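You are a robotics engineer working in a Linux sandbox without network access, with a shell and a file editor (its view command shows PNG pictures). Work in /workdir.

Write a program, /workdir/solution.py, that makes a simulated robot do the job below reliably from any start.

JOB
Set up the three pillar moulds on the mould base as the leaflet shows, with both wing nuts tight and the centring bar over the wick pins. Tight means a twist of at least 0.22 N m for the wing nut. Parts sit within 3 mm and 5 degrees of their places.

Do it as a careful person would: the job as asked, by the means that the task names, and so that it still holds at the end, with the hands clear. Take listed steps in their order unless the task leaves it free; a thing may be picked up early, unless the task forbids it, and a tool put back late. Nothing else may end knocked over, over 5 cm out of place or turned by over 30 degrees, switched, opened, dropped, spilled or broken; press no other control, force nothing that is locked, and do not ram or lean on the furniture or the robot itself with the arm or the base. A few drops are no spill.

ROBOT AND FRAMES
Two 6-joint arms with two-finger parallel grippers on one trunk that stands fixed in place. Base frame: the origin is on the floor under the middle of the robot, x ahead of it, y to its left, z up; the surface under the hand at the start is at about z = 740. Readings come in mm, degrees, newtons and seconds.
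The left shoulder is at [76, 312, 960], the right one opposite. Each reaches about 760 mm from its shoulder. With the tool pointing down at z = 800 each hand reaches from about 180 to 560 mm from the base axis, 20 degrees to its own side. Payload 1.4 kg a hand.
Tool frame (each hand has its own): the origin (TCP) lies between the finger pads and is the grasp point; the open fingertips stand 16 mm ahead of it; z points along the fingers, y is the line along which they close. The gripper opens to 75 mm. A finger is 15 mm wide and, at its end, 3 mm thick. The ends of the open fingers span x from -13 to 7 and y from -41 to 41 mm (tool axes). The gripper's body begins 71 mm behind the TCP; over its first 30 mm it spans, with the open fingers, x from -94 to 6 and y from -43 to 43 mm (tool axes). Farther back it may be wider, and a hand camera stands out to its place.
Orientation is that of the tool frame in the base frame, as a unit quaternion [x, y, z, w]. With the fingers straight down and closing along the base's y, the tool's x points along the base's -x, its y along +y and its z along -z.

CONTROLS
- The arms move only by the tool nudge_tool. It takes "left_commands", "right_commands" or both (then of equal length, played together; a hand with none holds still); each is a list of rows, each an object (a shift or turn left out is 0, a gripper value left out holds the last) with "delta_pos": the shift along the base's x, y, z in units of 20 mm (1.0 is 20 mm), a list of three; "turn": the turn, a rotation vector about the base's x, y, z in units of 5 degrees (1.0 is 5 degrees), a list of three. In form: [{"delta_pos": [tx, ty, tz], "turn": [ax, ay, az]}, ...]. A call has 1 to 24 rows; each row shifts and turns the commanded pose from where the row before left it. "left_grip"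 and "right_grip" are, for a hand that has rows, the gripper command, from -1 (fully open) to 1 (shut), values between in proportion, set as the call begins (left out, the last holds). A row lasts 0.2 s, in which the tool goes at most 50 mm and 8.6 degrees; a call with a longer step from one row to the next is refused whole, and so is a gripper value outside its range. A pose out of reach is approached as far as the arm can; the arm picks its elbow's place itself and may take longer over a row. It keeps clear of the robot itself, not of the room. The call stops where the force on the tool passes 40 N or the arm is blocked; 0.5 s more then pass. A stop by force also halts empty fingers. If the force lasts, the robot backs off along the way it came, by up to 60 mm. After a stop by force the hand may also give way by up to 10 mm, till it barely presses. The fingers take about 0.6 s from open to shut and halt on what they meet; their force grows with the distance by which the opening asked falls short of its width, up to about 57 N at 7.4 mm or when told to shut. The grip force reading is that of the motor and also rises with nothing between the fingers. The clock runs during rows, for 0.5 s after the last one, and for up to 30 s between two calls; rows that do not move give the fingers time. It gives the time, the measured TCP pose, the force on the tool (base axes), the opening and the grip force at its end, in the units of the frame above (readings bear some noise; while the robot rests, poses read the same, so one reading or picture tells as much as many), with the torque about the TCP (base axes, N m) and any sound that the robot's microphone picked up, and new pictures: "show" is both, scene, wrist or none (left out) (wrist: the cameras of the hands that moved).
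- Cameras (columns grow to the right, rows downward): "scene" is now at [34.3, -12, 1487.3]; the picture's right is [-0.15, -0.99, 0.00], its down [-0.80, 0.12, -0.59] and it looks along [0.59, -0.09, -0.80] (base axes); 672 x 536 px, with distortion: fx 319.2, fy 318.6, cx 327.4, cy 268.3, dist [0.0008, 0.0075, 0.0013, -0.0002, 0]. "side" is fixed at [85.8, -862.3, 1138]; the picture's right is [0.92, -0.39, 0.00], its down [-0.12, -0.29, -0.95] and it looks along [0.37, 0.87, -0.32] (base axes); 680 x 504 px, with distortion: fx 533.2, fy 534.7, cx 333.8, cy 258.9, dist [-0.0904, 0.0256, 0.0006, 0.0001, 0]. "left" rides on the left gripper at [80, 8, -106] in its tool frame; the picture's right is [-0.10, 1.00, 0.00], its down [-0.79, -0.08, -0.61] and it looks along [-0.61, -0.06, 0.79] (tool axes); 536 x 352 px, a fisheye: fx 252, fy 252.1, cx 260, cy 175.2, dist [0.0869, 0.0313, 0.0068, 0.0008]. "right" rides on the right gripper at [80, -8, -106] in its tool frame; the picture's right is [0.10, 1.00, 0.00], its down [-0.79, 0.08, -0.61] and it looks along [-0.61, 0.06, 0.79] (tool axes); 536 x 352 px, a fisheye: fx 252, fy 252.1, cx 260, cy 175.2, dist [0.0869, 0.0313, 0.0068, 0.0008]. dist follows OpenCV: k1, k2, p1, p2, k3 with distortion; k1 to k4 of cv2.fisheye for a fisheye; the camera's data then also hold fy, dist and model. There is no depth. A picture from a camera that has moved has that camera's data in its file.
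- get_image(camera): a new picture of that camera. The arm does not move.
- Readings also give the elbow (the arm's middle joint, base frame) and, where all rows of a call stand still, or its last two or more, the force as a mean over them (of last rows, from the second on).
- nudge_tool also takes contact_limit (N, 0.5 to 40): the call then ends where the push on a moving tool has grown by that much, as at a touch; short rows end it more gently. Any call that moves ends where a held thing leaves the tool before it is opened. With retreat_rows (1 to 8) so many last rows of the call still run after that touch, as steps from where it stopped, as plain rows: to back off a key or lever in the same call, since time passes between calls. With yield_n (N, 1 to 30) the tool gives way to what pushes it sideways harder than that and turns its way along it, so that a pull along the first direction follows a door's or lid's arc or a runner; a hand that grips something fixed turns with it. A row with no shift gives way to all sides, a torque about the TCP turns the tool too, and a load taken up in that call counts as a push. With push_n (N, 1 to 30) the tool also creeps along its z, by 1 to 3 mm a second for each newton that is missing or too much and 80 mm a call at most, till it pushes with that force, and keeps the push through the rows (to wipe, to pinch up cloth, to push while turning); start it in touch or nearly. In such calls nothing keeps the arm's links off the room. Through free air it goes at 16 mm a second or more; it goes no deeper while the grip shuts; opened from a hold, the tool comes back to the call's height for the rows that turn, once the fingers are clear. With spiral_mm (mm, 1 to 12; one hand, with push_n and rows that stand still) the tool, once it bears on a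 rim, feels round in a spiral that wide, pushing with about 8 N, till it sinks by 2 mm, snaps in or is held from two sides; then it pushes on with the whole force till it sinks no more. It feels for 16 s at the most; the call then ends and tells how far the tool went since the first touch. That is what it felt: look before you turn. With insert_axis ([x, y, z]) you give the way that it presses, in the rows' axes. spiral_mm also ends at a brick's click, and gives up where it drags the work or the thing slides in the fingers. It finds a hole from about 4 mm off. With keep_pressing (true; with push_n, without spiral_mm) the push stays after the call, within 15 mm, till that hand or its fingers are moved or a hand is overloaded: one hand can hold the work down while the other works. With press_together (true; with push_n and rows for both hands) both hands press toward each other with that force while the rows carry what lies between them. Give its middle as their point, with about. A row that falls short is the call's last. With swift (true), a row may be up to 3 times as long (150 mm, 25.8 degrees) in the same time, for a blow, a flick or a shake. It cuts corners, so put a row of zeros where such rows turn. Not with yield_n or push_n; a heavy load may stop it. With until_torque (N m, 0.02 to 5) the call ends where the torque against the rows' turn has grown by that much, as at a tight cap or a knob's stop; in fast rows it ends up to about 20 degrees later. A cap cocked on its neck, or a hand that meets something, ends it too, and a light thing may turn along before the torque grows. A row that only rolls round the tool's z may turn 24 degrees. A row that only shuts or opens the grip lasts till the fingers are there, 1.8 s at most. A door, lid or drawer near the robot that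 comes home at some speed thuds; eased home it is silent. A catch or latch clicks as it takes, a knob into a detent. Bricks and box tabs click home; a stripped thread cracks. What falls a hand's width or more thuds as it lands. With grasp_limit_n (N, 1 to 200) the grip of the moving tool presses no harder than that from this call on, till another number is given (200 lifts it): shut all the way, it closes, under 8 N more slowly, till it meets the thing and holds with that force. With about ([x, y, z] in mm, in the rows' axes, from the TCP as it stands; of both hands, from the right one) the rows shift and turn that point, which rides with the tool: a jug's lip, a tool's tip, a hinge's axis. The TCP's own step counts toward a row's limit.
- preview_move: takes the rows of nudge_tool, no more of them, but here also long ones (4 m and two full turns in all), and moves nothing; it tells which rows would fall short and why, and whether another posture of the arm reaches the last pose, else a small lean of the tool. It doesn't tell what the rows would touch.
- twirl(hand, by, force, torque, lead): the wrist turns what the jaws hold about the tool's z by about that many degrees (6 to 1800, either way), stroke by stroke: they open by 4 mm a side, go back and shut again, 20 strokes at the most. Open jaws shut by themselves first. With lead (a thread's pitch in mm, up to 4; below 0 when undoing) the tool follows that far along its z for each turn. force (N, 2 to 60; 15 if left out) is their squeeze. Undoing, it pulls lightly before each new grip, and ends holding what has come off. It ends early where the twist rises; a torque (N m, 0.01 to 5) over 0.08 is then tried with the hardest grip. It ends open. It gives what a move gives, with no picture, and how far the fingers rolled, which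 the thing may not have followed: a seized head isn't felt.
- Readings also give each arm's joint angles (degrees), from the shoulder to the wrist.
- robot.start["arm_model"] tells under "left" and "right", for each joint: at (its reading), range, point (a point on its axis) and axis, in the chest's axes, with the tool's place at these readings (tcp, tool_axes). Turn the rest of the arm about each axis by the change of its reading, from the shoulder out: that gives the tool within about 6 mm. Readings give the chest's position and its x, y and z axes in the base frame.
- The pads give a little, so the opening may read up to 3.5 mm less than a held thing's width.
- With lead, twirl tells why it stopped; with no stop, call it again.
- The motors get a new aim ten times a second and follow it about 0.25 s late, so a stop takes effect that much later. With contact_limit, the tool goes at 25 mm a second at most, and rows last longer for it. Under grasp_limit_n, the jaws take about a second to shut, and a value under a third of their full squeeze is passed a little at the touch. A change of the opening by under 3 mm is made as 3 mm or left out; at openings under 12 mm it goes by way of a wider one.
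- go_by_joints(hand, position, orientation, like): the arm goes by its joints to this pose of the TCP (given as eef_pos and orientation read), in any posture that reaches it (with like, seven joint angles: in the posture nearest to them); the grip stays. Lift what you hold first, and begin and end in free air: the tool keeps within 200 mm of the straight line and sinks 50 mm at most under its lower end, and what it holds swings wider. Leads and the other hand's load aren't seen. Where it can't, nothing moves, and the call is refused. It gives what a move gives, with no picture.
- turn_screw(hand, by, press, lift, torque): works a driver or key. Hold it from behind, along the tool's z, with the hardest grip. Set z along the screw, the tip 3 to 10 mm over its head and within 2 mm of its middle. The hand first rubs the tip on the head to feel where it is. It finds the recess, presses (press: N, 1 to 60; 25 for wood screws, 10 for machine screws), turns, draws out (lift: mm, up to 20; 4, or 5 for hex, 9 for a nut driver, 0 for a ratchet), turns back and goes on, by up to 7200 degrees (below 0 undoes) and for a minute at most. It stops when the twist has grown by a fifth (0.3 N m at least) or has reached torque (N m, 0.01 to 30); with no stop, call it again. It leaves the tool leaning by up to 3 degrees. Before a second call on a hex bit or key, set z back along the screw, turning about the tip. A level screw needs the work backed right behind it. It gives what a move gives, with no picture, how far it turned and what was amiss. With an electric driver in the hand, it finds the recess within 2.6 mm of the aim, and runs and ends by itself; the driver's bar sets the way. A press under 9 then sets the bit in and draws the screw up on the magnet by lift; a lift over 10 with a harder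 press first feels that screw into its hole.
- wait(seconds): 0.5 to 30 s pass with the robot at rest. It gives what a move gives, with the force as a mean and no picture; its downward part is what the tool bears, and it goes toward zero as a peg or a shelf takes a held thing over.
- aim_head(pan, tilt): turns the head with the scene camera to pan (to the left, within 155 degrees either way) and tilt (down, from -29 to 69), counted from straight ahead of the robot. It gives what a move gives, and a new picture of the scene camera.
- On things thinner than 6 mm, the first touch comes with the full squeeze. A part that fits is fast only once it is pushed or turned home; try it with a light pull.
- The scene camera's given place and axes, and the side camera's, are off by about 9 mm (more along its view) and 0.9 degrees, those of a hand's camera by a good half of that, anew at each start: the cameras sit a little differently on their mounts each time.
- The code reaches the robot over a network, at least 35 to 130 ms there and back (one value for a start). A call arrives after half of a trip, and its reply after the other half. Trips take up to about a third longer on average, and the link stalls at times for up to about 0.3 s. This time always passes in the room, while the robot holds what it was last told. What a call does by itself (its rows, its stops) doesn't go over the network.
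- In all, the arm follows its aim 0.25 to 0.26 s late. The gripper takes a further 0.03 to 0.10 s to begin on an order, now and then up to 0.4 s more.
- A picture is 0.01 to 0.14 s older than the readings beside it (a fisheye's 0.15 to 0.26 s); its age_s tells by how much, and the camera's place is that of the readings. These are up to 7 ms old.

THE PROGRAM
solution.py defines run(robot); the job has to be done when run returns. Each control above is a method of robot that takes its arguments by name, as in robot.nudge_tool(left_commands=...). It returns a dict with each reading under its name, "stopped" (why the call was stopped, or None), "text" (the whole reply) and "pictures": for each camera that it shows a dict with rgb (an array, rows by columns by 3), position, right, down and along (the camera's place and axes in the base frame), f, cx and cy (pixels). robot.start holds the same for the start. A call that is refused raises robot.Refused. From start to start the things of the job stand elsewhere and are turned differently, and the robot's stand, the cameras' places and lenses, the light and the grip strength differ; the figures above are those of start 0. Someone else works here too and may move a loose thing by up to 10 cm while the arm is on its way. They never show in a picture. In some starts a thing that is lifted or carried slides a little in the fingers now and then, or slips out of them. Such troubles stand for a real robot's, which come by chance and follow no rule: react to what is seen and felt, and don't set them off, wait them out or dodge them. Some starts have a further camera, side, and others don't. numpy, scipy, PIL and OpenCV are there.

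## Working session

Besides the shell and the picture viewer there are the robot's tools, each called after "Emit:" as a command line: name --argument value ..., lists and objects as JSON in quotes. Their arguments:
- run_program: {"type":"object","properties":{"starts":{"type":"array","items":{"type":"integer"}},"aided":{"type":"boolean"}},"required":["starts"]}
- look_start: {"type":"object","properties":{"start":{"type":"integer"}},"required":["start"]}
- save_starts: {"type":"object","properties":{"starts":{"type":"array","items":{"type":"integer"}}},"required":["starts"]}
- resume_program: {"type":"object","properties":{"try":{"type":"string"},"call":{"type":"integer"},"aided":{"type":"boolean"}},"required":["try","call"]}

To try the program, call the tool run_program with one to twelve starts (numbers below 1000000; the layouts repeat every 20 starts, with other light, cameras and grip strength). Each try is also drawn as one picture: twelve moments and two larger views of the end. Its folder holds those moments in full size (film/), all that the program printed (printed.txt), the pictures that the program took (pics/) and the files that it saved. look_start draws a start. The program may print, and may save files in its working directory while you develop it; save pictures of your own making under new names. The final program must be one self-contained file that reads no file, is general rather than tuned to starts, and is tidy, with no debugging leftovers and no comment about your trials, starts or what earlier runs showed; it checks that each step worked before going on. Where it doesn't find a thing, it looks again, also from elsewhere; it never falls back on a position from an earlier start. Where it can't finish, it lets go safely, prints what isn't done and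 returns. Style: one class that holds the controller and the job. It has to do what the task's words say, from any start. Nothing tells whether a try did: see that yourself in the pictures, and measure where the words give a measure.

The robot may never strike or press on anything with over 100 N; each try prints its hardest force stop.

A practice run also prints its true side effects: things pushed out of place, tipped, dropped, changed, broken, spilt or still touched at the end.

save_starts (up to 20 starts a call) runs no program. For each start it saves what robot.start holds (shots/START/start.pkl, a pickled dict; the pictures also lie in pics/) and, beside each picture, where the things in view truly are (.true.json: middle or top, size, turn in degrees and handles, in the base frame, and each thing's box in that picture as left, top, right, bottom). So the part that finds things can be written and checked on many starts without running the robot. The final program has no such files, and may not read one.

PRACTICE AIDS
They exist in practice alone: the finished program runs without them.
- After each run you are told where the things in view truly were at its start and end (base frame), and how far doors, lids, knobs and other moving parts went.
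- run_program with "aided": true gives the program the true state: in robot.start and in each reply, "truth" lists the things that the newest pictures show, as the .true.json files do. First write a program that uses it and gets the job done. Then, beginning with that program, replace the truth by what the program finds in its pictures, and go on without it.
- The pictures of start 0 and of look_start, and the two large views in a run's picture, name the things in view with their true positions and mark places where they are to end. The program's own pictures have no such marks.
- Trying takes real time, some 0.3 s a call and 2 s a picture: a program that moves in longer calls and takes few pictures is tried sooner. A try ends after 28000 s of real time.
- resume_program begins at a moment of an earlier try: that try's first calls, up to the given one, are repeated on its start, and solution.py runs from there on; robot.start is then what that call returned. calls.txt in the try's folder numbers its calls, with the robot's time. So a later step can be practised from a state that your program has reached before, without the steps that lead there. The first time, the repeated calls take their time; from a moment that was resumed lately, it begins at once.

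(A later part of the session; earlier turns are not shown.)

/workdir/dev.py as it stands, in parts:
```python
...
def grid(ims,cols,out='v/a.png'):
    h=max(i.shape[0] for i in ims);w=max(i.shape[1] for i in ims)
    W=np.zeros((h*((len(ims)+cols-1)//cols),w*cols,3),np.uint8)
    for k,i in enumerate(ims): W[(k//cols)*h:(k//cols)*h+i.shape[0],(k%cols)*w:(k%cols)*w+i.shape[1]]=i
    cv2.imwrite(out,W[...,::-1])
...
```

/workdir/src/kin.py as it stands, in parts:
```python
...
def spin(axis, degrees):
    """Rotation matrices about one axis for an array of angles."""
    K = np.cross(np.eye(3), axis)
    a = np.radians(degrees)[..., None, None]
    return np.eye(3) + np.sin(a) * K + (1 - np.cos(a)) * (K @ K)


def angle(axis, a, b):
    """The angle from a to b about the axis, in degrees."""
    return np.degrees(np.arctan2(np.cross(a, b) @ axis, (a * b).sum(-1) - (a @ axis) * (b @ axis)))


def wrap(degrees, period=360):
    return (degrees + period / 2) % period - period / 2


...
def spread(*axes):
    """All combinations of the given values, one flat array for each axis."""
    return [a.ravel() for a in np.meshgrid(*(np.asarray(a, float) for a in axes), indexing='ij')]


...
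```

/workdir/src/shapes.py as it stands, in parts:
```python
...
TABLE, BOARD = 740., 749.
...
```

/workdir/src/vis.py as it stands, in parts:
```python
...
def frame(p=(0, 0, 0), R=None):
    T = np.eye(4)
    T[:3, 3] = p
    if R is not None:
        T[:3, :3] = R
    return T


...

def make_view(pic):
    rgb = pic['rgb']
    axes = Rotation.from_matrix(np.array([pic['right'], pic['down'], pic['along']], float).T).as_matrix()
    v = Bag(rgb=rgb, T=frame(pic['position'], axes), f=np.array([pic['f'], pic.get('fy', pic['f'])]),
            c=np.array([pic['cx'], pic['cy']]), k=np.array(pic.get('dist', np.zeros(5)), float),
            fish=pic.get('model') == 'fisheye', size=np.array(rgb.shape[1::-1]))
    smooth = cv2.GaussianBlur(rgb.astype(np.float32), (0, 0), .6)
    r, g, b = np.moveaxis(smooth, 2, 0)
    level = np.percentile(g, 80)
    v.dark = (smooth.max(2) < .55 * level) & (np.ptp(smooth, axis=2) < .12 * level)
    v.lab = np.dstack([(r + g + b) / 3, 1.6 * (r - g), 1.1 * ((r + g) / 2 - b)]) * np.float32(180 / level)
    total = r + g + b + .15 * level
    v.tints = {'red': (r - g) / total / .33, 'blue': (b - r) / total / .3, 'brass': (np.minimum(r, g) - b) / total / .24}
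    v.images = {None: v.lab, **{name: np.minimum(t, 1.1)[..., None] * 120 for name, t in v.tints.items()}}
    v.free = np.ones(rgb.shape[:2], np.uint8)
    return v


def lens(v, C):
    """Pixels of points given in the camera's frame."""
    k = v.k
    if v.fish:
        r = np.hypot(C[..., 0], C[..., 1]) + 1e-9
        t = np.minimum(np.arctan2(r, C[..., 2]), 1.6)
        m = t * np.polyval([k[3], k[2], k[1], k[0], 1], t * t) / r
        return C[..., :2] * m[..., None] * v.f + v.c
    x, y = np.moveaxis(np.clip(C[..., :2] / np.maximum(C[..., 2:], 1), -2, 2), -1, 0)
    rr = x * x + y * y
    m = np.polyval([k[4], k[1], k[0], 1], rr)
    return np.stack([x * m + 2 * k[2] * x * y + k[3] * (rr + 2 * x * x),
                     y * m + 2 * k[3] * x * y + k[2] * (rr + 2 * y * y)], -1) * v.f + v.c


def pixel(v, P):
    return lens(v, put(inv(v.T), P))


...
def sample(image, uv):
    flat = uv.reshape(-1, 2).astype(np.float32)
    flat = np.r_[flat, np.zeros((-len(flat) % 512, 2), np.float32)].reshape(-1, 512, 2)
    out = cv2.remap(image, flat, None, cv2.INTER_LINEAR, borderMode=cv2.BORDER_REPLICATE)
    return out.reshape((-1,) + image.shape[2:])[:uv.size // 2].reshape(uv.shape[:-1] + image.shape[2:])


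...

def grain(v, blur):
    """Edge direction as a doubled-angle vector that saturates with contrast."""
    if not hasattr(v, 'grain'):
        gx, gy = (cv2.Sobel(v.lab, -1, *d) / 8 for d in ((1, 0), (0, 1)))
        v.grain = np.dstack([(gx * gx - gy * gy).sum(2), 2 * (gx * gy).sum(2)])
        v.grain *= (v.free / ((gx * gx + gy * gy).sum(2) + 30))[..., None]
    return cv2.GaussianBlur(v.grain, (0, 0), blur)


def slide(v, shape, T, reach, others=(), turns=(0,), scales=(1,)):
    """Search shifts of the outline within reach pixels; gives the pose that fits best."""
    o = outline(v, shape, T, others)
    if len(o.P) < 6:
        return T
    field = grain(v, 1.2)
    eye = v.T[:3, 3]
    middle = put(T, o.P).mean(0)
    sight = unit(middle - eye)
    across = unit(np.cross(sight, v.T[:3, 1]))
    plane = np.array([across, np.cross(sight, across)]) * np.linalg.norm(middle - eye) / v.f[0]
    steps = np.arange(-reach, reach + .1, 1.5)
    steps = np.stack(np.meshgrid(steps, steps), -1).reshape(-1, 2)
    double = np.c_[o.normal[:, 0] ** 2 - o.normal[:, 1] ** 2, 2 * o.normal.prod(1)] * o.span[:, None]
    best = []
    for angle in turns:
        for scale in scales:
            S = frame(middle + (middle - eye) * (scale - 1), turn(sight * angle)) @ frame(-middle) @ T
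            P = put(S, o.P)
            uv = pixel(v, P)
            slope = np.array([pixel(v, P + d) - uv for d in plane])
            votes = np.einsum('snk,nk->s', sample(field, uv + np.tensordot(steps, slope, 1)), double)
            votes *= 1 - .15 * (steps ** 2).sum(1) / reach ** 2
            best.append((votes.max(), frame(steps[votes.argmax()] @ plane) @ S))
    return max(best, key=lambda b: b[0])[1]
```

```bash
cd /workdir && cat > data.py <<'EOF'
# offline access to the calibration runs 030/031
import sys,glob,os,pickle,importlib.util,base64
sys.path.insert(0,'/workdir/src')
import numpy as np, cv2
np.set_printoptions(precision=1,suppress=True,linewidth=200)
def rundir(i): return glob.glob(f'/workdir/runs/03[01]_start{i}')[0]
def files(d):
    fs=sorted((f for f in glob.glob(f'{d}/pics/*.png') if not os.path.basename(f).startswith('000') and 'scene' not in f and 'side' not in f),key=lambda f:int(os.path.basename(f).split('_')[0]))
    return fs
def load(i):
    d=rundir(i); P=lambda n:pickle.load(open(f'{d}/{n}.pkl','rb'))
    snaps=P('snaps')
    for s,f in zip(snaps,files(d)): s['rgb']=cv2.imread(f)[...,::-1].copy()
    st=P('start')
    for c,p in st['pictures'].items(): p['rgb']=cv2.imread(f'{d}/pics/000_{c}.png')[...,::-1].copy()
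    tr={}
    for L in [P('scene')['truth']]+[s['truth'] for s in snaps]:
        for t in L or []: tr[t['name'],tuple(t['centre'])]=t
    return dict(start=st,scene=P('scene'),scene2=P('scene2'),snaps=snaps,state=pickle.load(open(glob.glob(f'{d}/state*.pkl')[0],'rb')),truth=list(tr.values()))
EOF
python - <<'EOF'
from data import *
from dev import grid
D=load(10)
print(D['scene']['pictures'].keys(), {k:v for k,v in D['scene']['pictures']['scene'].items() if k!='rgb'})
for t in D['truth']: print({k:v for k,v in t.items() if k!='box'})
ims=[cv2.resize(load(i)['scene']['pictures']['scene']['rgb'][60:400,60:620],None,fx=1.4,fy=1.4,interpolation=cv2.INTER_CUBIC) for i in (0,10,16,19)]
grid(ims,2)
S=D['snaps']; grid([s['rgb'][::-1,::-1] for s in S[10:15]+S[25:30]][:9],3,'v/b.png')
EOF
```

```text
dict_keys(['scene']) {'position': array([  28.8,  -10.5, 1481. ]), 'right': array([-0.1, -1. ,  0. ]), 'down': array([-0.8,  0.1, -0.5]), 'along': array([ 0.5, -0.1, -0.8]), 'f': 346.6, 'cx': 327.4, 'cy': 268.3, 'fy': 346.0, 'dist': array([ 0.,  0.,  0., -0.,  0.]), 'model': 'radial', 'age_s': 0.028}
{'name': 'mould base', 'centre': [478.0, -157.0, 798.0], 'size': [240.0, 84.0, 116.0], 'yaw': -70.0, 'tilt': 0, 'foot_top_z': [740.0, 856.0]}
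{'name': 'small seal', 'centre': [447.0, 160.0, 755.0], 'size': [41.0, 41.0, 13.0], 'yaw': 77.0, 'tilt': 0, 'foot_top_z': [749.0, 762.0]}
{'name': 'wick pin', 'centre': [601.0, 174.0, 814.0], 'size': [4.0, 4.0, 126.0], 'yaw': -90.0, 'tilt': 1, 'foot_top_z': [751.0, 877.0]}
{'name': 'small mould tube', 'centre': [480.0, 94.0, 789.0], 'size': [33.0, 33.0, 80.0], 'yaw': -143.0, 'tilt': 0, 'foot_top_z': [749.0, 829.0]}
{'name': 'medium seal', 'centre': [366.0, 184.0, 752.0], 'size': [49.0, 49.0, 13.0], 'yaw': -101.0, 'tilt': 14, 'foot_top_z': [739.0, 766.0]}
{'name': 'wick pin', 'centre': [601.0, 104.0, 814.0], 'size': [4.0, 4.0, 126.0], 'yaw': -90.0, 'tilt': 1, 'foot_top_z': [751.0, 877.0]}
{'name': 'medium mould tube', 'centre': [466.0, 272.0, 761.0], 'size': [41.0, 41.0, 80.0], 'yaw': -177.0, 'tilt': 90, 'foot_top_z': [731.0, 790.0]}
{'name': 'large seal', 'centre': [368.0, 105.0, 753.0], 'size': [57.0, 57.0, 13.0], 'yaw': -13.0, 'tilt': 13, 'foot_top_z': [739.0, 767.0]}
{'name': 'wick pin', 'centre': [601.0, 35.0, 814.0], 'size': [4.0, 4.0, 126.0], 'yaw': -90.0, 'tilt': 1, 'foot_top_z': [751.0, 877.0]}
{'name': 'large mould tube', 'centre': [698.0, 77.0, 765.0], 'size': [49.0, 49.0, 80.0], 'yaw': 87.0, 'tilt': 90, 'foot_top_z': [730.0, 799.0]}
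{'name': 'clamp plate', 'centre': [510.0, -471.0, 761.0], 'size': [236.0, 56.0, 6.0], 'yaw': 0.0, 'tilt': 0, 'foot_top_z': [758.0, 764.0]}
{'name': 'centring bar', 'centre': [448.0, -604.0, 746.0], 'size': [152.0, 16.0, 12.0], 'yaw': 153.0, 'tilt': 0, 'foot_top_z': [740.0, 752.0]}
{'name': 'wing nut', 'centre': [493.0, -350.0, 755.0], 'size': [39.0, 15.0, 20.0], 'yaw': -150.0, 'tilt': 116, 'foot_top_z': [744.0, 766.0]}
{'name': 'wing nut', 'centre': [614.0, -534.0, 755.0], 'size': [39.0, 15.0, 20.0], 'yaw': -110.0, 'tilt': 116, 'foot_top_z': [744.0, 766.0]}
{'name': 'candle pack', 'centre': [-40.0, 609.0, 973.0], 'size': [80.0, 75.0, 17.0], 'yaw': -1.0, 'tilt': 0, 'foot_top_z': [965.0, 981.0]}
{'name': 'candle pack', 'centre': [-40.0, 610.0, 989.0], 'size': [80.0, 75.0, 17.0], 'yaw': 1.0, 'tilt': 0, 'foot_top_z': [981.0, 998.0]}
{'name': 'seal board', 'centre': [510.0, 105.0, 755.0], 'size': [220.0, 260.0, 31.0], 'yaw': -90.0, 'tilt': 0, 'foot_top_z': [740.0, 771.0]}
{'name': 'mould leaflet', 'centre': [816.0, -193.0, 873.0], 'size': [420.0, 193.0, 265.0], 'yaw': -83.0, 'tilt': 0, 'foot_top_z': [740.0, 1005.0]}
{'name': 'clamp board', 'centre': [510.0, -445.0, 749.0], 'size': [220.0, 260.0, 18.0], 'yaw': -90.0, 'tilt': 0, 'foot_top_z': [740.0, 758.0]}
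{'name': 'red t-shirt', 'centre': [770.0, -657.0, 767.0], 'corners': [[646.0, -713.0, 757.0], [780.0, -762.0, 745.0], [856.0, -592.0, 757.0], [656.0, -578.0, 747.0]], 'top_z': 802.0, 'own_corners': [[744.0, -734.0, 745.0], [667.0, -579.0, 745.0], [796.0, -592.0, 745.0], [783.0, -678.0, 745.0]], 'lies_open': 0.19, 'neck': [797.0, -590.0, 746.0]}
```

View /workdir/v/a.png

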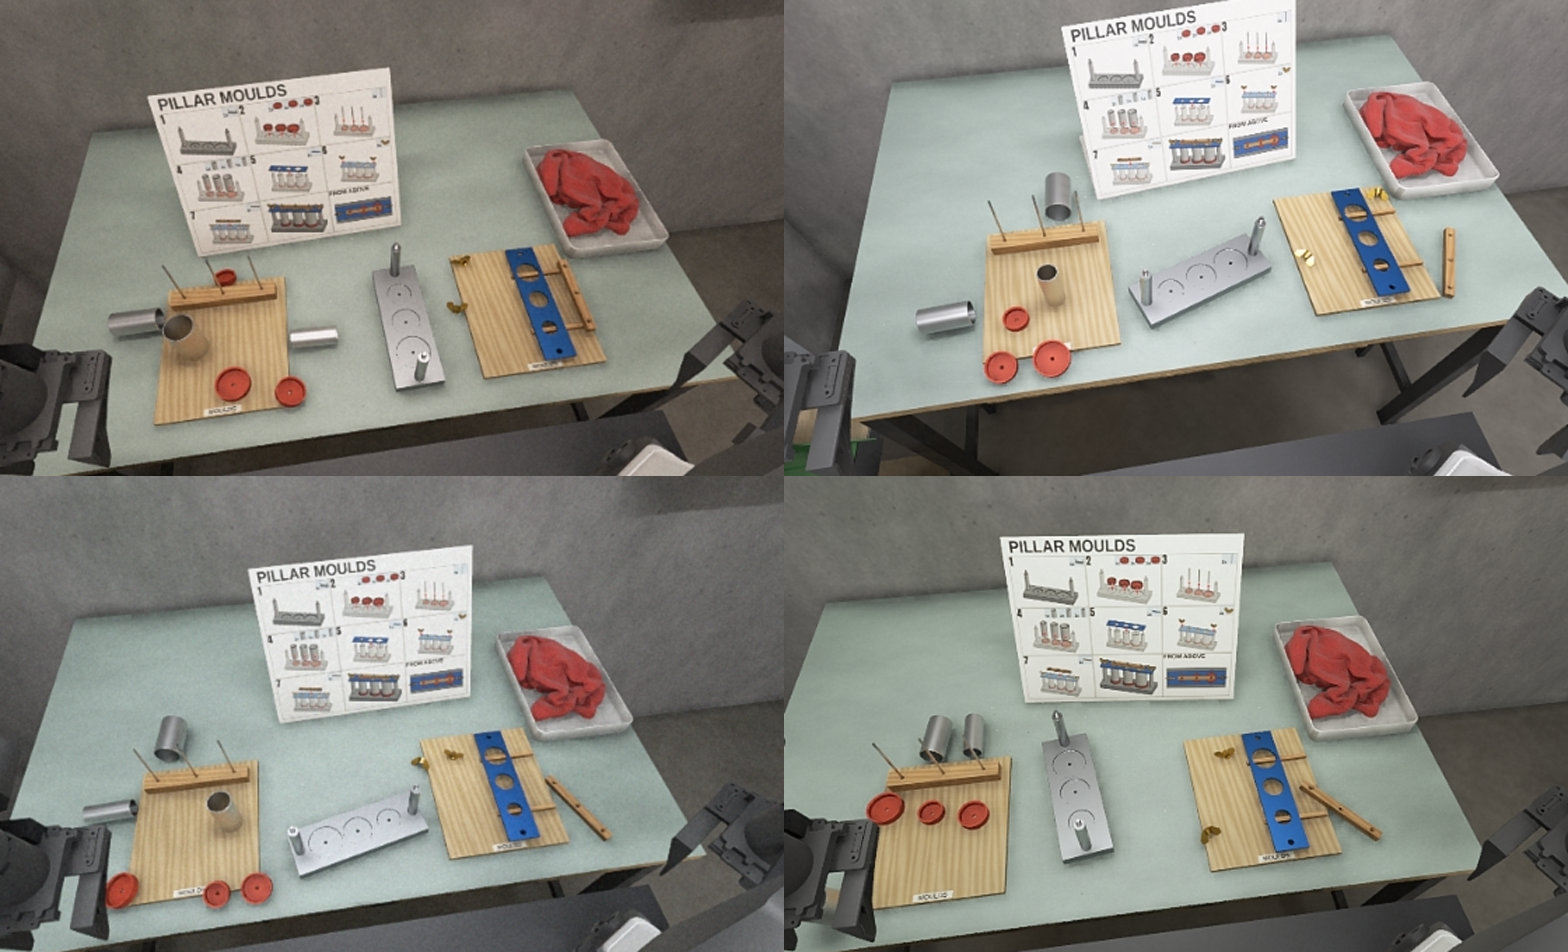

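View /workdir/v/b.png

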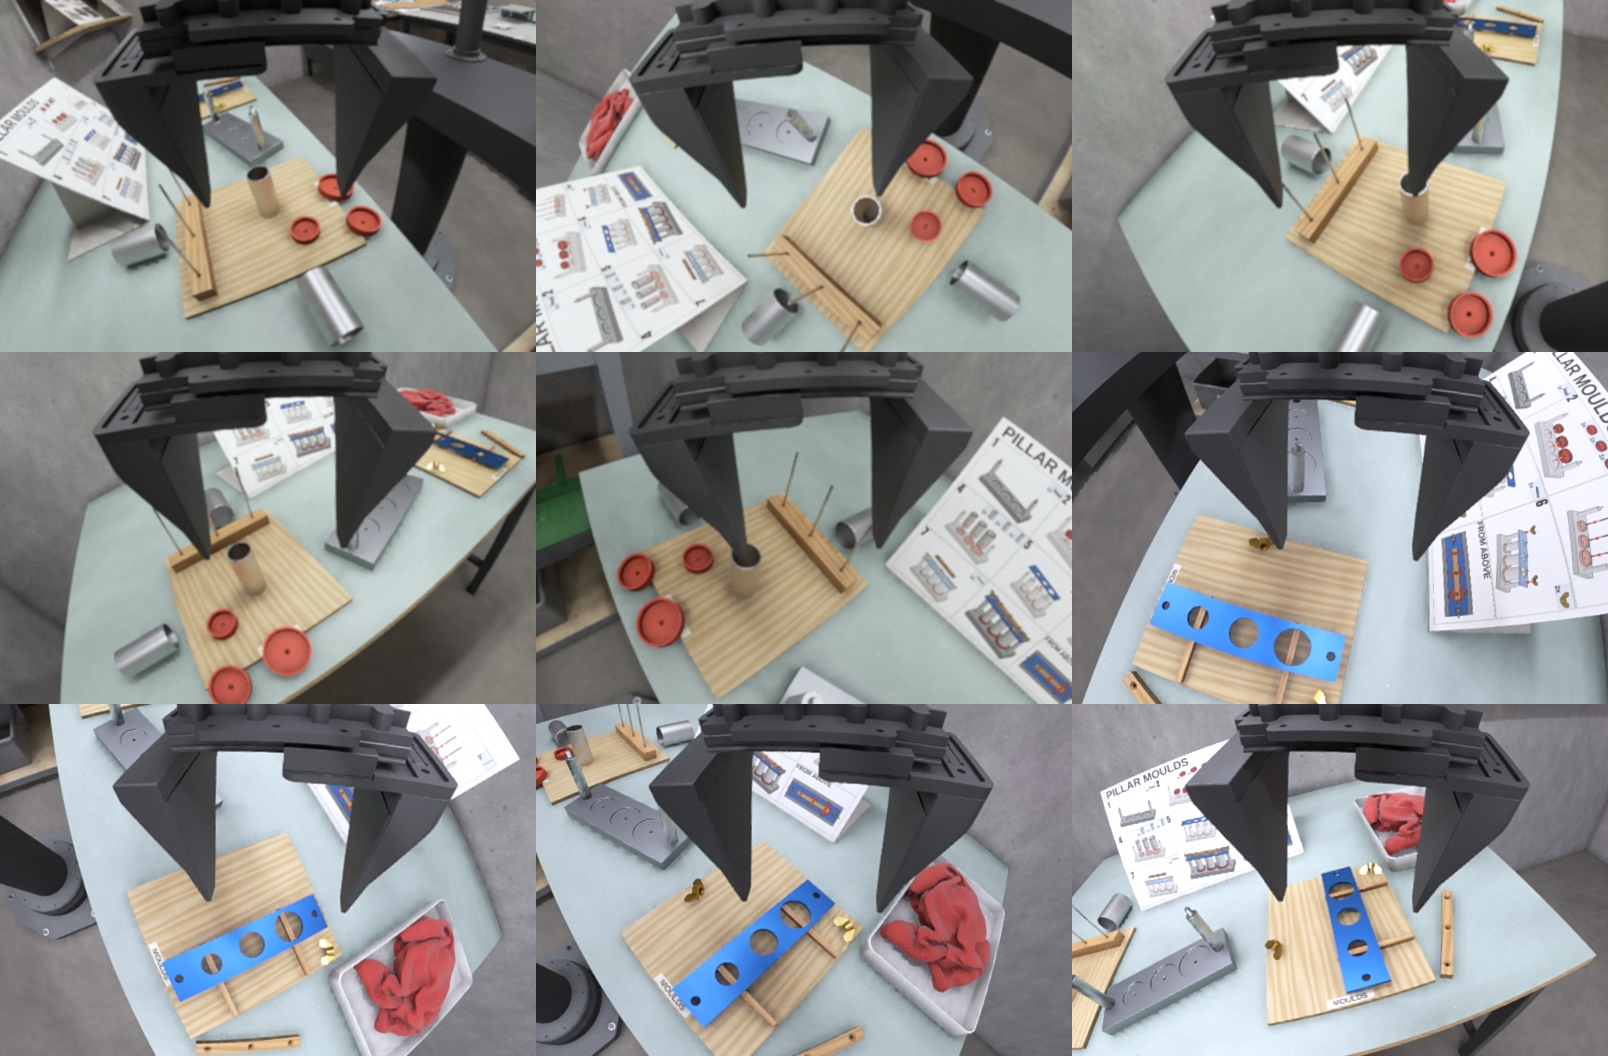

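```bash
cd /workdir && python - <<'EOF'
from data import *
from vis import *
from dev import grid
ims=[]
for i in range(20):
    D=load(i); g=lambda n:[t for t in D['truth'] if t['name']==n]
    sb=g('seal board'); cb=g('clamp board'); L=g('mould leaflet'); sh=g('red t-shirt')
    print(i,'sb',sb and (sb[0]['centre'][:2],sb[0]['yaw']),'cb',cb and (cb[0]['centre'][:2],cb[0]['yaw']),'leaf',L and (L[0]['centre'],L[0]['yaw'],L[0]['size']),'shirt',sh and sh[0]['centre'], {t['name'] for t in D['truth'] if not any(k in t['name'] for k in ('seal','pin','tube','nut','bar','plate','base','board','leaflet','shirt','bag','candle'))})
    if i in (0,5,10,13):
        for rgb in (D['scene']['pictures']['scene']['rgb'][40:392,70:606],D['snaps'][12]['rgb'],D['snaps'][27]['rgb']):
            s=cv2.GaussianBlur(rgb.astype(np.float32),(0,0),1); t=s.sum(2,keepdims=True)+20
            ims.append(np.clip(128+(s/t-s.mean(2,keepdims=True)/t)*2500,0,255).astype(np.uint8))
grid(ims,3)
EOF
```

```text
0 sb ([410.0, 205.0], -90.0) cb ([410.0, -345.0], -90.0) leaf ([721.0, 60.0, 873.0], -87.0, [420.0, 193.0, 265.0]) shirt [670.0, -557.0, 767.0] set()
1 sb ([442.0, 174.0], -87.0) cb ([410.0, -395.0], -90.0) leaf ([729.0, -193.0, 873.0], -82.0, [420.0, 193.0, 265.0]) shirt [670.0, -607.0, 767.0] set()
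2 sb ([480.0, 163.0], -97.0) cb ([462.0, -389.0], -89.0) leaf ([793.0, -69.0, 873.0], -89.0, [420.0, 193.0, 265.0]) shirt [720.0, -607.0, 767.0] set()
3 sb ([521.0, 104.0], -86.0) cb ([510.0, -445.0], -90.0) leaf ([844.0, -78.0, 873.0], -74.0, [420.0, 193.0, 265.0]) shirt [] set()
4 sb ([414.0, 155.0], -88.0) cb ([410.0, -395.0], -90.0) leaf ([706.0, -161.0, 873.0], -82.0, [420.0, 193.0, 265.0]) shirt [] set()
5 sb ([414.0, 202.0], -91.0) cb ([410.0, -345.0], -90.0) leaf ([693.0, 12.0, 873.0], -91.0, [420.0, 193.0, 265.0]) shirt [] set()
6 sb ([518.0, 209.0], -82.0) cb ([494.0, -341.0], -89.0) leaf ([800.0, -190.0, 873.0], -80.0, [420.0, 193.0, 265.0]) shirt [770.0, -557.0, 767.0] set()
7 sb ([360.0, 155.0], -90.0) cb ([360.0, -395.0], -90.0) leaf ([649.0, -57.0, 873.0], -91.0, [420.0, 193.0, 265.0]) shirt [620.0, -607.0, 767.0] set()
8 sb ([362.0, 114.0], -89.0) cb ([360.0, -445.0], -90.0) leaf ([697.0, -94.0, 873.0], -77.0, [420.0, 193.0, 265.0]) shirt [620.0, -657.0, 767.0] set()
9 sb ([460.0, 55.0], -90.0) cb ([460.0, -495.0], -90.0) leaf ([768.0, -275.0, 873.0], -74.0, [420.0, 193.0, 265.0]) shirt [720.0, -707.0, 767.0] set()
10 sb ([510.0, 105.0], -90.0) cb ([510.0, -445.0], -90.0) leaf ([816.0, -193.0, 873.0], -83.0, [420.0, 193.0, 265.0]) shirt [770.0, -657.0, 767.0] set()
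11 sb ([460.0, 205.0], -90.0) cb ([460.0, -345.0], -90.0) leaf ([736.0, -114.0, 873.0], -88.0, [420.0, 193.0, 265.0]) shirt [720.0, -557.0, 767.0] set()
12 sb ([462.0, 105.0], -93.0) cb ([460.0, -445.0], -90.0) leaf ([771.0, -238.0, 873.0], -101.0, [420.0, 193.0, 265.0]) shirt [720.0, -657.0, 767.0] set()
13 sb ([362.0, 234.0], -87.0) cb ([360.0, -345.0], -90.0) leaf ([703.0, -91.0, 873.0], -94.0, [420.0, 193.0, 265.0]) shirt [] set()
14 sb ([410.0, 155.0], -90.0) cb ([410.0, -395.0], -90.0) leaf ([700.0, -106.0, 873.0], -87.0, [420.0, 193.0, 265.0]) shirt [] set()
15 sb ([460.0, 155.0], -90.0) cb ([460.0, -395.0], -90.0) leaf ([793.0, -21.0, 873.0], -94.0, [420.0, 193.0, 265.0]) shirt [720.0, -607.0, 767.0] set()
16 sb ([410.0, 255.0], -90.0) cb ([410.0, -295.0], -90.0) leaf ([732.0, -107.0, 873.0], -88.0, [420.0, 193.0, 265.0]) shirt [] set()
17 sb ([462.0, 245.0], -88.0) cb ([460.0, -295.0], -90.0) leaf ([798.0, -86.0, 873.0], -90.0, [420.0, 193.0, 265.0]) shirt [720.0, -507.0, 767.0] set()
18 sb ([428.0, 262.0], -82.0) cb ([410.0, -295.0], -90.0) leaf ([703.0, -114.0, 873.0], -89.0, [420.0, 193.0, 265.0]) shirt [] set()
19 sb ([410.0, 305.0], -90.0) cb ([405.0, -241.0], -89.0) leaf ([743.0, -47.0, 873.0], -96.0, [420.0, 193.0, 265.0]) shirt [670.0, -457.0, 767.0] set()
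```

View /workdir/v/a.png

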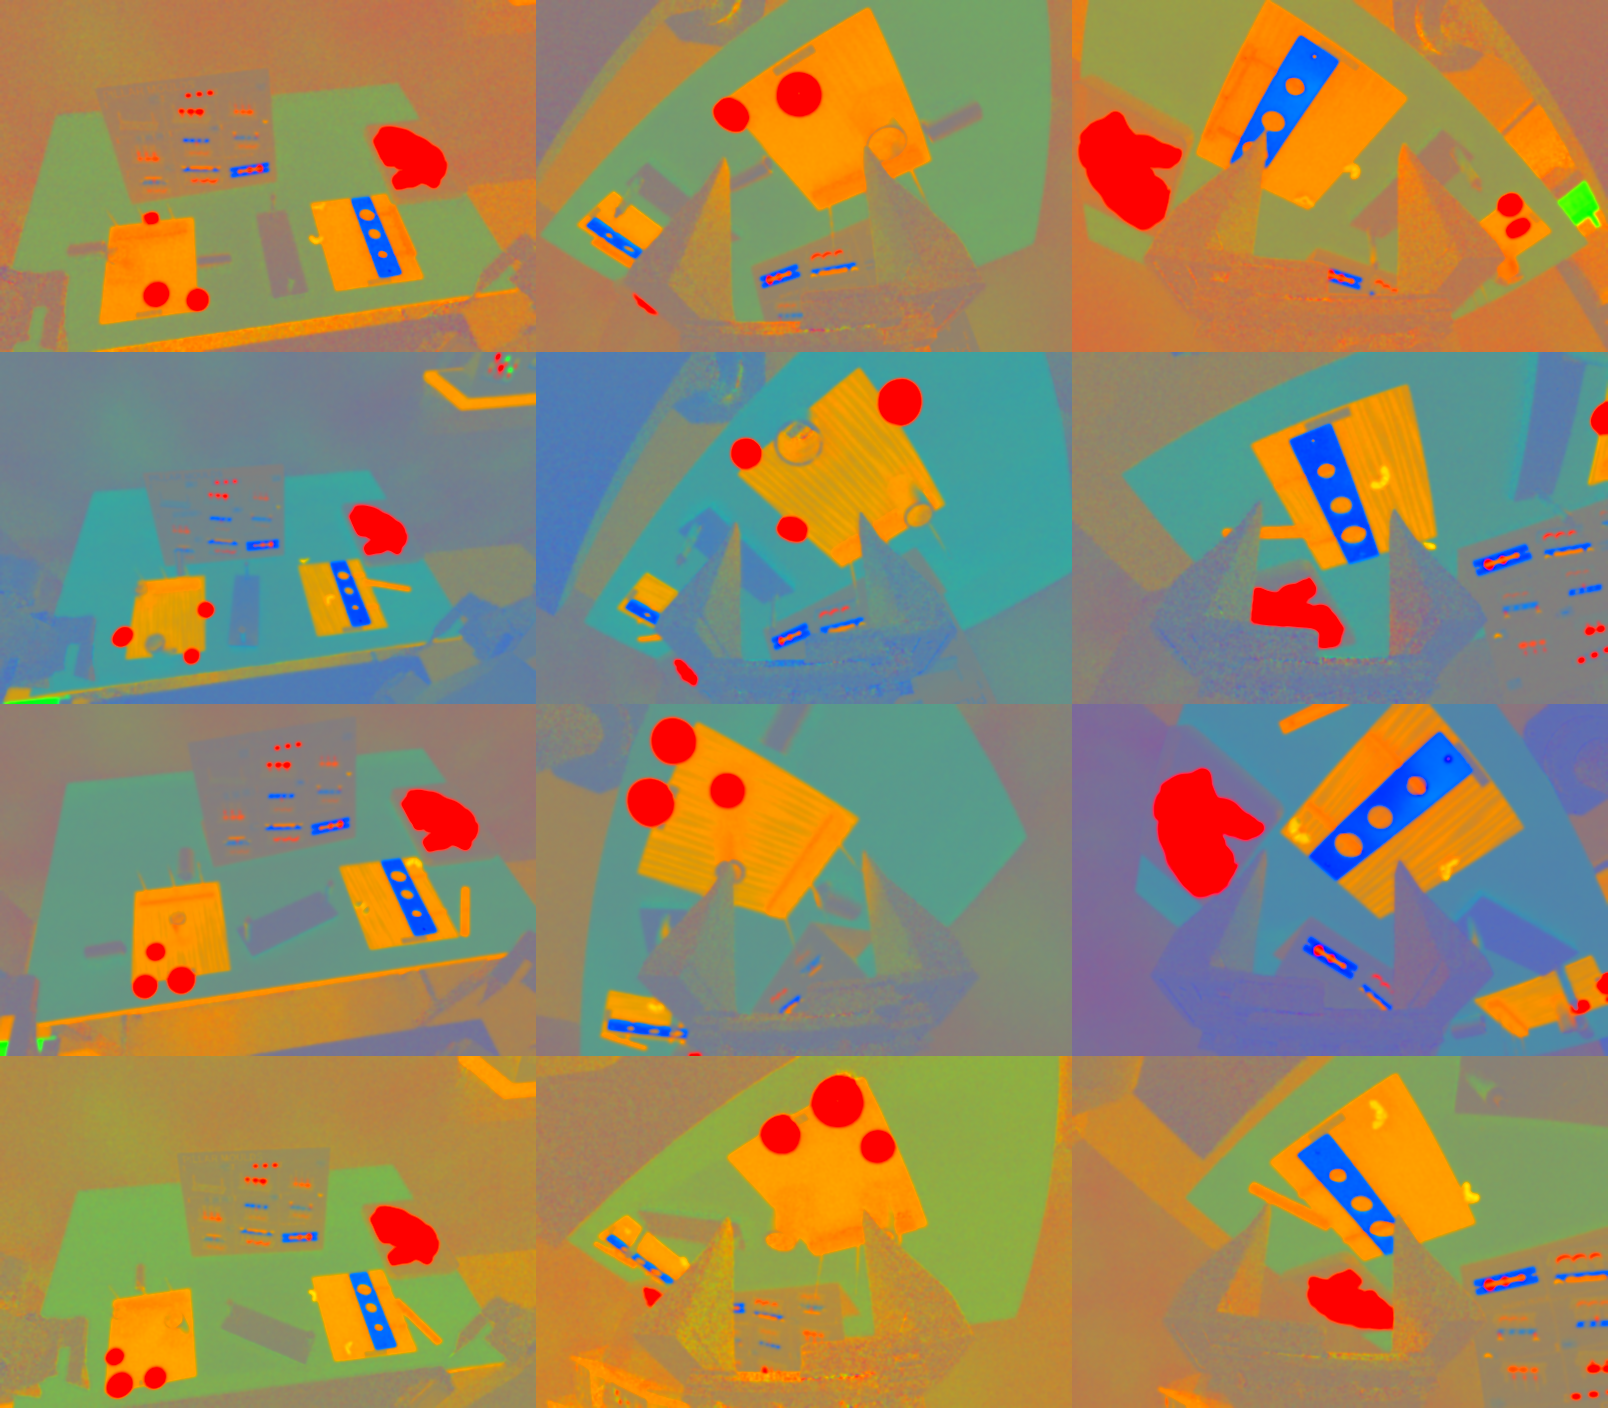

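```bash
cd /workdir && cp -r src src_old2 && python - <<'EOF'
from data import *
from shapes import *
from dev import grid
def white(v):
    x,y=spread(np.arange(250,700,10),np.arange(-600,500,10)); uv=pixel(v,np.c_[x,y,0*x+740])
    ok=((uv>3)&(uv<v.size-4)).all(1); c=sample(cv2.blur(v.rgb.astype(np.float32),(5,5)),uv[ok]); c=c[(c.max(1)>70)&(c.max(1)<245)]
    c=c/c.sum(1,keepdims=True); g=2*c[:,1]-c[:,0]-c[:,2]
    return np.median(c[g>np.percentile(g,70)],0),len(c)
np.set_printoptions(precision=3)
for i in range(20):
    D=load(i); out=[]
    for c in ('scene','left','right'):
        p=D['start']['pictures'][c]; w,n=white(make_view(p))
        if c=='scene': w2=white(make_view(D['scene']['pictures']['scene']))[0]
        else:
            W=[]
            for s in D['snaps']:
                if s['side']==c: v=make_view({**p,'rgb':s['rgb']}); v.T=s['T']; W.append(white(v)[0])
            w2=np.median(W,0)
        out.append(f'{w} {((w-w2)*1000).round().astype(int)} {n}')
    print(i,*out)
ims=[]
for i in (10,13):
    D=load(i); v=make_view(D['scene']['pictures']['scene'])
    x,y=np.meshgrid(np.arange(950,150,-2.),np.arange(620,-900,-2.),indexing='ij')
    ims.append(sample(v.rgb,pixel(v,np.dstack([x,y,0*x+775]))))
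grid(ims,1)
EOF
```

```text
0 [0.336 0.346 0.318] [0 0 0] 4511 [0.329 0.344 0.326] [ 0 -3  3] 2577 [0.344 0.343 0.313] [ 0 -2  2] 3971
1 [0.32  0.352 0.328] [0 0 0] 4658 [0.337 0.346 0.316] [ 1 -3  3] 2370 [0.332 0.346 0.321] [ 1 -2  2] 4336
2 [0.315 0.345 0.336] [-11   0  15] 4413 [0.345 0.343 0.312] [ 29  -3 -26] 1361 [0.371 0.343 0.286] [ 44  -2 -43] 4440
3 [0.336 0.349 0.316] [0 0 0] 4385 [0.358 0.35  0.292] [ 39  -3 -36] 2021 [0.34  0.345 0.315] [ 14  -2 -11] 2982
4 [0.316 0.343 0.341] [0 0 0] 4746 [0.312 0.343 0.345] [ 4 -2 -1] 1853 [0.317 0.343 0.34 ] [ 2 -1 -1] 4421
5 [0.308 0.346 0.346] [1 0 0] 4567 [0.311 0.345 0.345] [ 4 -3 -1] 3069 [0.316 0.344 0.34 ] [ 3 -2 -2] 4272
6 [0.324 0.342 0.334] [0 0 0] 3688 [0.331 0.342 0.326] [ 4 -3 -2] 2907 [0.338 0.345 0.282] [ 13  -2 -46] 4271
7 [0.323 0.344 0.333] [0 0 0] 4613 [0.31  0.344 0.347] [ 3 -2 -1] 2866 [0.323 0.344 0.333] [ 1 -1  0] 4450
8 [0.312 0.346 0.342] [0 0 0] 4580 [0.319 0.345 0.336] [ 3 -2 -1] 2855 [0.321 0.344 0.335] [0 0 0] 4049
9 [0.326 0.347 0.327] [-1  0  2] 4377 [0.357 0.346 0.298] [-6 -4 10] 2884 [0.329 0.347 0.323] [-1 -2  2] 3819
10 [0.322 0.344 0.334] [0 0 0] 4052 [0.341 0.342 0.315] [ 21  -4 -14] 2589 [0.357 0.338 0.3  ] [ 33  -1 -17] 3854
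11 [0.348 0.347 0.305] [0 0 0] 4772 [0.325 0.347 0.328] [-1 -2  3] 2493 [0.336 0.349 0.315] [ 0 -2  1] 3594
12 [0.316 0.345 0.339] [ 1 -1  0] 4534 [0.322 0.342 0.337] [ 6 -4 -1] 2708 [0.313 0.348 0.337] [ 3 -2 -3] 4149
13 [0.332 0.354 0.315] [0 0 0] 4521 [0.34  0.349 0.311] [ 0 -3  3] 2909 [0.333 0.347 0.319] [ 0 -2  1] 4207
14 [0.318 0.351 0.33 ] [0 0 0] 4600 [0.328 0.345 0.326] [ 2 -3  2] 2917 [0.329 0.349 0.321] [ 1 -2  1] 4173
15 [0.345 0.346 0.309] [0 0 0] 4653 [0.341 0.349 0.307] [ 1 -2 -1] 2195 [0.351 0.345 0.305] [ 15  -2 -12] 2730
16 [0.318 0.346 0.335] [ 1 -1  0] 4181 [0.317 0.347 0.336] [ 1 -1  0] 3748 [0.325 0.347 0.327] [ 4 -1 -3] 4374
17 [0.328 0.346 0.325] [0 0 0] 4372 [0.327 0.345 0.329] [11 -3 -7] 2986 [0.33  0.345 0.325] [ 7 -2 -5] 4325
18 [0.333 0.348 0.319] [0 1 0] 4941 [0.341 0.343 0.316] [ 0 -2  2] 2231 [0.319 0.345 0.335] [ 1 -1  0] 3582
19 [0.324 0.351 0.324] [0 0 0] 4595 [0.356 0.342 0.301] [ 11  -2 -10] 3595 [0.335 0.35  0.315] [ 0  1 -1] 2767
```

View /workdir/v/a.png

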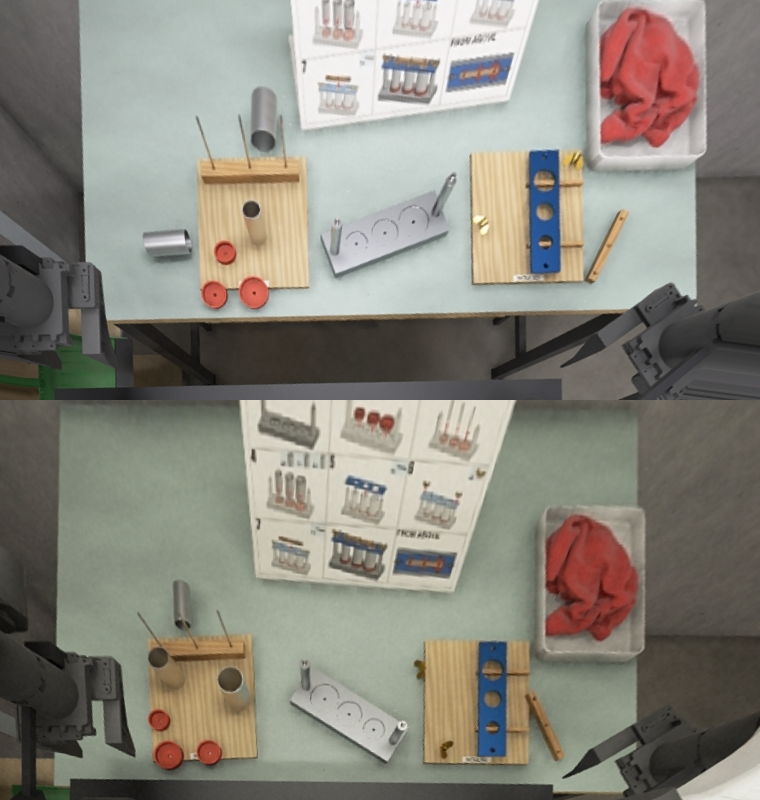

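```bash
cd /workdir && python - <<'EOF'
import re
s=open('src/vis.py').read()
a=s.index('def make_view'); b=s.index('def lens')
s=s[:a]+'''def make_view(pic, white=1.):
    """A picture with its camera, its colours divided by the camera's cast, and a map of each tint."""
    rgb = pic['rgb']
    axes = Rotation.from_matrix(np.array([pic['right'], pic['down'], pic['along']], float).T).as_matrix()
    v = Bag(rgb=rgb, T=frame(pic['position'], axes), f=np.array([pic['f'], pic.get('fy', pic['f'])]),
            c=np.array([pic['cx'], pic['cy']]), k=np.array(pic.get('dist', np.zeros(5)), float),
            fish=pic.get('model') == 'fisheye', size=np.array(rgb.shape[1::-1]))
    smooth = cv2.GaussianBlur((rgb / white).astype(np.float32), (0, 0), .6)
    r, g, b = np.moveaxis(smooth, 2, 0)
    level = np.percentile(g, 80)
    v.dark = (smooth.max(2) < .55 * level) & (np.ptp(smooth, axis=2) < .12 * level)
    v.lab = np.dstack([(r + g + b) / 3, 1.6 * (r - g), 1.1 * ((r + g) / 2 - b)]) * np.float32(180 / level)
    total = r + g + b + .15 * level
    v.tints = {'red': (r - g) / total / .33, 'blue': (b - r) / total / .3, 'brass': (np.minimum(r, g) - b) / total / .24}
    v.images = {None: v.lab, **{name: np.minimum(t, 1.1)[..., None] * 120 for name, t in v.tints.items()}}
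    v.tints['wood'] = np.minimum((r - b) / total / .1, 3 - 4 * v.tints['red'])
    v.tints['grey'] = np.minimum(1.3 - (2 * g - r - b) / total / .03, 2 - abs(r - b) / total / .04)
    v.tints['shade'] = 2 - g / level / .4
    v.free = np.ones(rgb.shape[:2], np.uint8)
    return v


'''+s[b:]
a=s.index('def grain'); b=s.index('def slide')
s=s[:a]+'''def grain(image):
    """Edge direction as a doubled-angle vector that saturates with contrast."""
    gx, gy = (cv2.Sobel(image, -1, *d).reshape(image.shape[:2] + (-1,)) / 8 for d in ((1, 0), (0, 1)))
    return np.dstack([(gx * gx - gy * gy).sum(2), 2 * (gx * gy).sum(2)]) / ((gx * gx + gy * gy).sum(2) + 30)[..., None]


'''+s[b:]
s=s.replace("field = grain(v, 1.2)","field = cv2.GaussianBlur(grain(v.lab) * v.free[..., None], (0, 0), 1.2)")
open('src/vis.py','w').write(s)
EOF
cat > src/seek.py <<'EOF'
from shapes import *
#--
CELL = 2.
GROUND = np.dstack(np.meshgrid(np.arange(150, 900, CELL), np.arange(-820, 640, CELL)))


def colour_cast(pic):
    """The camera's colour cast, judged by the table top, which is the greenest wide thing in sight."""
    v = make_view(pic)
    uv = pixel(v, np.insert(GROUND[::5, ::5].reshape(-1, 2), 2, TABLE, axis=1))
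    colours = sample(cv2.blur(v.rgb.astype(np.float32), (5, 5)), uv[((uv > 3) & (uv < v.size - 4)).all(1)])
    colours = colours[(colours.max(1) > 70) & (colours.max(1) < 245)]
    colours /= colours.sum(1, keepdims=True)
    order = np.argsort(colours[:, 1] - colours[:, 0])
    return np.median(colours[order[len(order) * 7 // 10:]], 0) / [.322, .347, .331]


def chart(views, z, tint):
    """The views laid on the level z and merged into one map of a tint and of the edges' direction."""
    P = np.insert(GROUND, 2, z, axis=2)
    total, weights = 0, .05
    for v in views:
        uv = pixel(v, P)
        sight = v.T[:3, 3] - P
        weight = sample(np.pad(v.free[2:-2, 2:-2], 2), uv) * np.clip(400 * sight[..., 2] / (sight * sight).sum(2), 0, 1) ** 2
        total = total + np.dstack([sample(v.tints[tint].clip(0, 1), uv), grain(sample(v.lab, uv))]) * weight[..., None]
        weights = weights + weight[..., None]
    return (total / weights).astype(np.float32)


def matches(field, footprint, yaws, count):
    """The places and turns at which a footprint fits a chart best."""
    half = int(np.linalg.norm(footprint, axis=1).max() / CELL) + 8
    scores = []
    for yaw in yaws:
        mask = np.zeros((2 * half + 1,) * 2, np.uint8)
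        corners = (footprint @ spin(Z, yaw)[:2, :2].T / CELL + half) * 16
        cv2.fillConvexPoly(mask, cv2.convexHull(corners.astype(np.int32)), 255, cv2.LINE_AA, 4)
        band = cv2.dilate(mask, cv2.getStructuringElement(cv2.MORPH_ELLIPSE, (13, 13))) - mask
        edges = grain(cv2.GaussianBlur(mask / 4., (0, 0), .8))
        kernel = np.dstack([mask / mask.sum() - .7 * band / band.sum(), edges * 2 / np.linalg.norm(edges, axis=2).sum()])
        scores.append(sum(cv2.filter2D(field[..., i], -1, kernel[..., i], borderType=cv2.BORDER_CONSTANT) for i in range(3)))
    best, turns = np.max(scores, 0), np.argmax(scores, 0)
    peaks = np.argwhere(best == cv2.dilate(best, np.ones((11, 11))))
    peaks = peaks[np.argsort(-best[tuple(peaks.T)])[:count]]
    return [(best[i, j], frame([*GROUND[i, j], 0], spin(Z, yaws[turns[i, j]]))) for i, j in peaks]
EOF
cat > d1.py <<'EOF'
from data import *
from seek import *
from dev import grid
import time
rect=lambda a,b:np.array([(x,y) for x in(-a/2,a/2) for y in(-b/2,b/2)])
for i in range(20):
    D=load(i); g=lambda n:[t for t in D['truth'] if t['name']==n]
    p=D['scene']['pictures']['scene']; v=make_view(p,colour_cast(p)); t=time.time()
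    def show(n,M,tr,per=180): print('  ',n,[(round(float(s),2),(T[:2,3]-min(tr,key=lambda t:np.linalg.norm(T[:2,3]-t['centre'][:2]))['centre'][:2]).astype(int).tolist(),int(wrap(angle(Z,X,T[:3,0])-tr[0]['yaw'],per))) for s,T in M])
    print(i,colour_cast(p)*100, [(colour_cast(D['start']['pictures'][c])*100).round() for c in ('left','right')])
    show('board',matches(chart([v],749,'wood'),rect(260,220),np.arange(-12,13,3),3),g('seal board')+g('clamp board'),90)
    show('base',matches(chart([v],758,'grey'),rect(240,84),np.arange(0,180,4),3),g('mould base'))
    if i==0: print(time.time()-t); grid([np.dstack([chart([v],758,k)[...,0] for k in ('wood','grey','shade')]).clip(0,1).__mul__(255).astype(np.uint8)[::-1,::-1].swapaxes(0,1)],1)
EOF
python d1.py
```

```text
0 [104.2 100.   96. ] [array([102.,  99.,  99.]), array([107.,  99.,  95.])]
   board [(1.66, [0, 3], 0), (1.39, [2, 1], 0), (1.13, [-52, 3], 0)]
   base [(1.4, [4, 0], 2), (1.15, [-56, -2], -2), (0.99, [42, 0], -2)]
2.1316416263580322
1 [ 99.2 101.6  99.1] [array([105., 100.,  96.]), array([103., 100.,  98.])]
   board [(1.61, [-16, 5], -3), (1.39, [-16, -4], 0), (1.03, [-66, 5], -3)]
   base [(1.38, [-14, 2], 0), (0.92, [254, -16], -51), (0.86, [-128, 126], -60)]
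2 [ 95.4  99.3 105.2] [array([100.,  98., 103.]), array([102.,  99., 100.])]
   board [(1.32, [8, 5], 7), (1.25, [8, -7], -2), (0.95, [8, 55], 7)]
   base [(1.18, [11, -1], 1), (0.88, [-167, -203], -87), (0.87, [-167, -223], -87)]
3 [104.2 100.3  95.5] [array([ 99., 100., 101.]), array([102.,  99.,  99.])]
   board [(1.43, [-2, 17], -4), (1.29, [-1, 20], -1), (1.0, [-31, 18], -1)]
   base [(1.34, [2, 13], 0), (0.8, [-130, 301], -60), (0.8, [-212, -341], -56)]
4 [ 98.   99.1 102.9] [array([ 97.,  99., 104.]), array([ 99.,  99., 103.])]
   board [(1.48, [2, 11], 1), (1.41, [2, 3], -2), (1.13, [-36, 9], 1)]
   base [(1.35, [5, 7], 1), (0.92, [201, 39], 61), (0.89, [-259, -177], 49)]
5 [ 95.2 100.  104.7] [array([ 96.,  99., 104.]), array([ 98.,  99., 103.])]
   board [(1.53, [-14, 17], 1), (1.32, [-8, 12], 1), (1.1, [-66, 12], 1)]
   base [(1.3, [-8, 12], 1), (1.02, [-62, 20], 1), (0.95, [220, -28], -83)]
6 [100.5  98.5 101.1] [array([103.,  98.,  99.]), array([102.,  99.,  99.])]
   board [(1.33, [18, 1], -8), (1.28, [14, 9], 1), (1.12, [-18, 3], 1)]
   base [(1.34, [21, 3], 0), (1.27, [25, -19], 0), (0.96, [11, 61], 0)]
7 [100.3  99.1 100.6] [array([ 96.,  99., 105.]), array([100.,  99., 101.])]
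   board [(1.84, [4, 7], 0), (1.59, [6, 3], 0), (1.54, [-40, 7], 0)]
   base [(1.51, [8, 4], 1), (1.0, [222, 124], 57), (0.95, [224, 164], 57)]
8 [ 96.8  99.8 103.3] [array([ 99.,  99., 102.]), array([100.,  99., 101.])]
   board [(1.52, [-8, 2], -1), (1.42, [-54, 2], -1), (1.28, [-8, -15], -1)]
   base [(1.44, [-7, -8], 2), (1.38, [-25, -8], -2), (1.16, [-59, -6], -2)]
9 [100.9  99.9  99.2] [array([102.,  99., 100.]), array([102., 100.,  99.])]
   board [(1.32, [10, -1], 0), (1.29, [12, -5], 0), (0.99, [10, -31], 0)]
   base [(1.37, [13, -4], -2), (1.06, [-41, -6], -2), (0.9, [-59, 712], -2)]
10 [100.   98.9 101.1] [array([100.,  98., 102.]), array([ 98.,  97., 106.])]
   board [(1.42, [12, 15], 0), (1.23, [-36, 13], 0), (1.18, [-20, 13], 3)]
   base [(1.29, [18, 9], 2), (0.86, [-184, -383], -18), (0.83, [-206, 505], -22)]
11 [108.   99.9  92.4] [array([101., 100.,  99.]), array([104., 100.,  96.])]
   board [(1.68, [-4, 5], 0), (1.5, [-10, 1], 0), (1.16, [-36, 7], 0)]
   base [(1.44, [-3, -1], 1), (0.98, [239, 87], -67), (0.96, [241, 49], -67)]
12 [ 98.   99.5 102.5] [array([100.,  98., 102.]), array([ 97., 100., 103.])]
   board [(1.4, [-30, -5], 0), (1.37, [-26, 9], 3), (1.11, [-82, -1], 0)]
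   base [(1.32, [-30, 1], 0), (0.91, [-278, -119], 72), (0.91, [-278, -139], 72)]
13 [103.  102.1  94.9] [array([106., 101.,  94.]), array([103., 100.,  97.])]
   board [(1.62, [4, -10], 0), (1.5, [-2, 1], -3), (1.36, [-34, -10], -3)]
   base [(1.51, [4, -1], 1), (1.25, [18, 17], -3), (0.96, [304, -107], 25)]
14 [ 98.9 101.3  99.7] [array([102.,  99.,  99.]), array([102., 101.,  97.])]
   board [(1.59, [-6, 3], 0), (1.45, [-8, -5], 0), (1.19, [-58, -5], 0)]
   base [(1.33, [-3, -1], 2), (0.91, [229, 91], -58), (0.9, [239, -83], -58)]
15 [107.   99.7  93.6] [array([106., 100.,  94.]), array([104.,  99.,  97.])]
   board [(1.37, [-26, 13], 0), (1.31, [-22, -1], 0), (1.02, [-76, 1], 0)]
   base [(1.31, [-25, 6], 1), (0.89, [239, 16], -67), (0.88, [-251, -336], -63)]
16 [ 98.3 100.1 101.6] [array([ 98., 100., 102.]), array([100., 100., 100.])]
   board [(1.56, [0, 13], 0), (1.46, [-6, 5], 0), (1.16, [-58, 5], 0)]
   base [(1.4, [1, 6], 1), (1.29, [7, -16], 1), (1.09, [-9, 50], 1)]
17 [101.7  99.9  98.4] [array([ 99.,  99., 102.]), array([101.,  99., 100.])]
   board [(1.56, [2, -5], -2), (1.41, [-4, -17], 1), (1.06, [-56, -15], -2)]
   base [(1.29, [-1, -8], 0), (0.86, [-247, -428], 68), (0.82, [251, -140], 72)]
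18 [103.2 100.2  96.8] [array([106.,  99.,  96.]), array([ 99.,  99., 102.])]
   board [(1.45, [-4, -12], 1), (1.39, [-4, 7], -8), (1.1, [-42, -18], 1)]
   base [(1.28, [-4, -1], 0), (1.0, [-234, 425], -76), (0.92, [220, -9], -76)]
19 [100.4 101.1  98.5] [array([107.,  98.,  95.]), array([104., 101.,  95.])]
   board [(1.7, [1, 3], 0), (1.56, [6, -1], 0), (1.22, [-46, 1], 0)]
   base [(1.42, [7, 1], 0), (1.05, [-257, 341], 84), (0.96, [231, -205], 76)]
```

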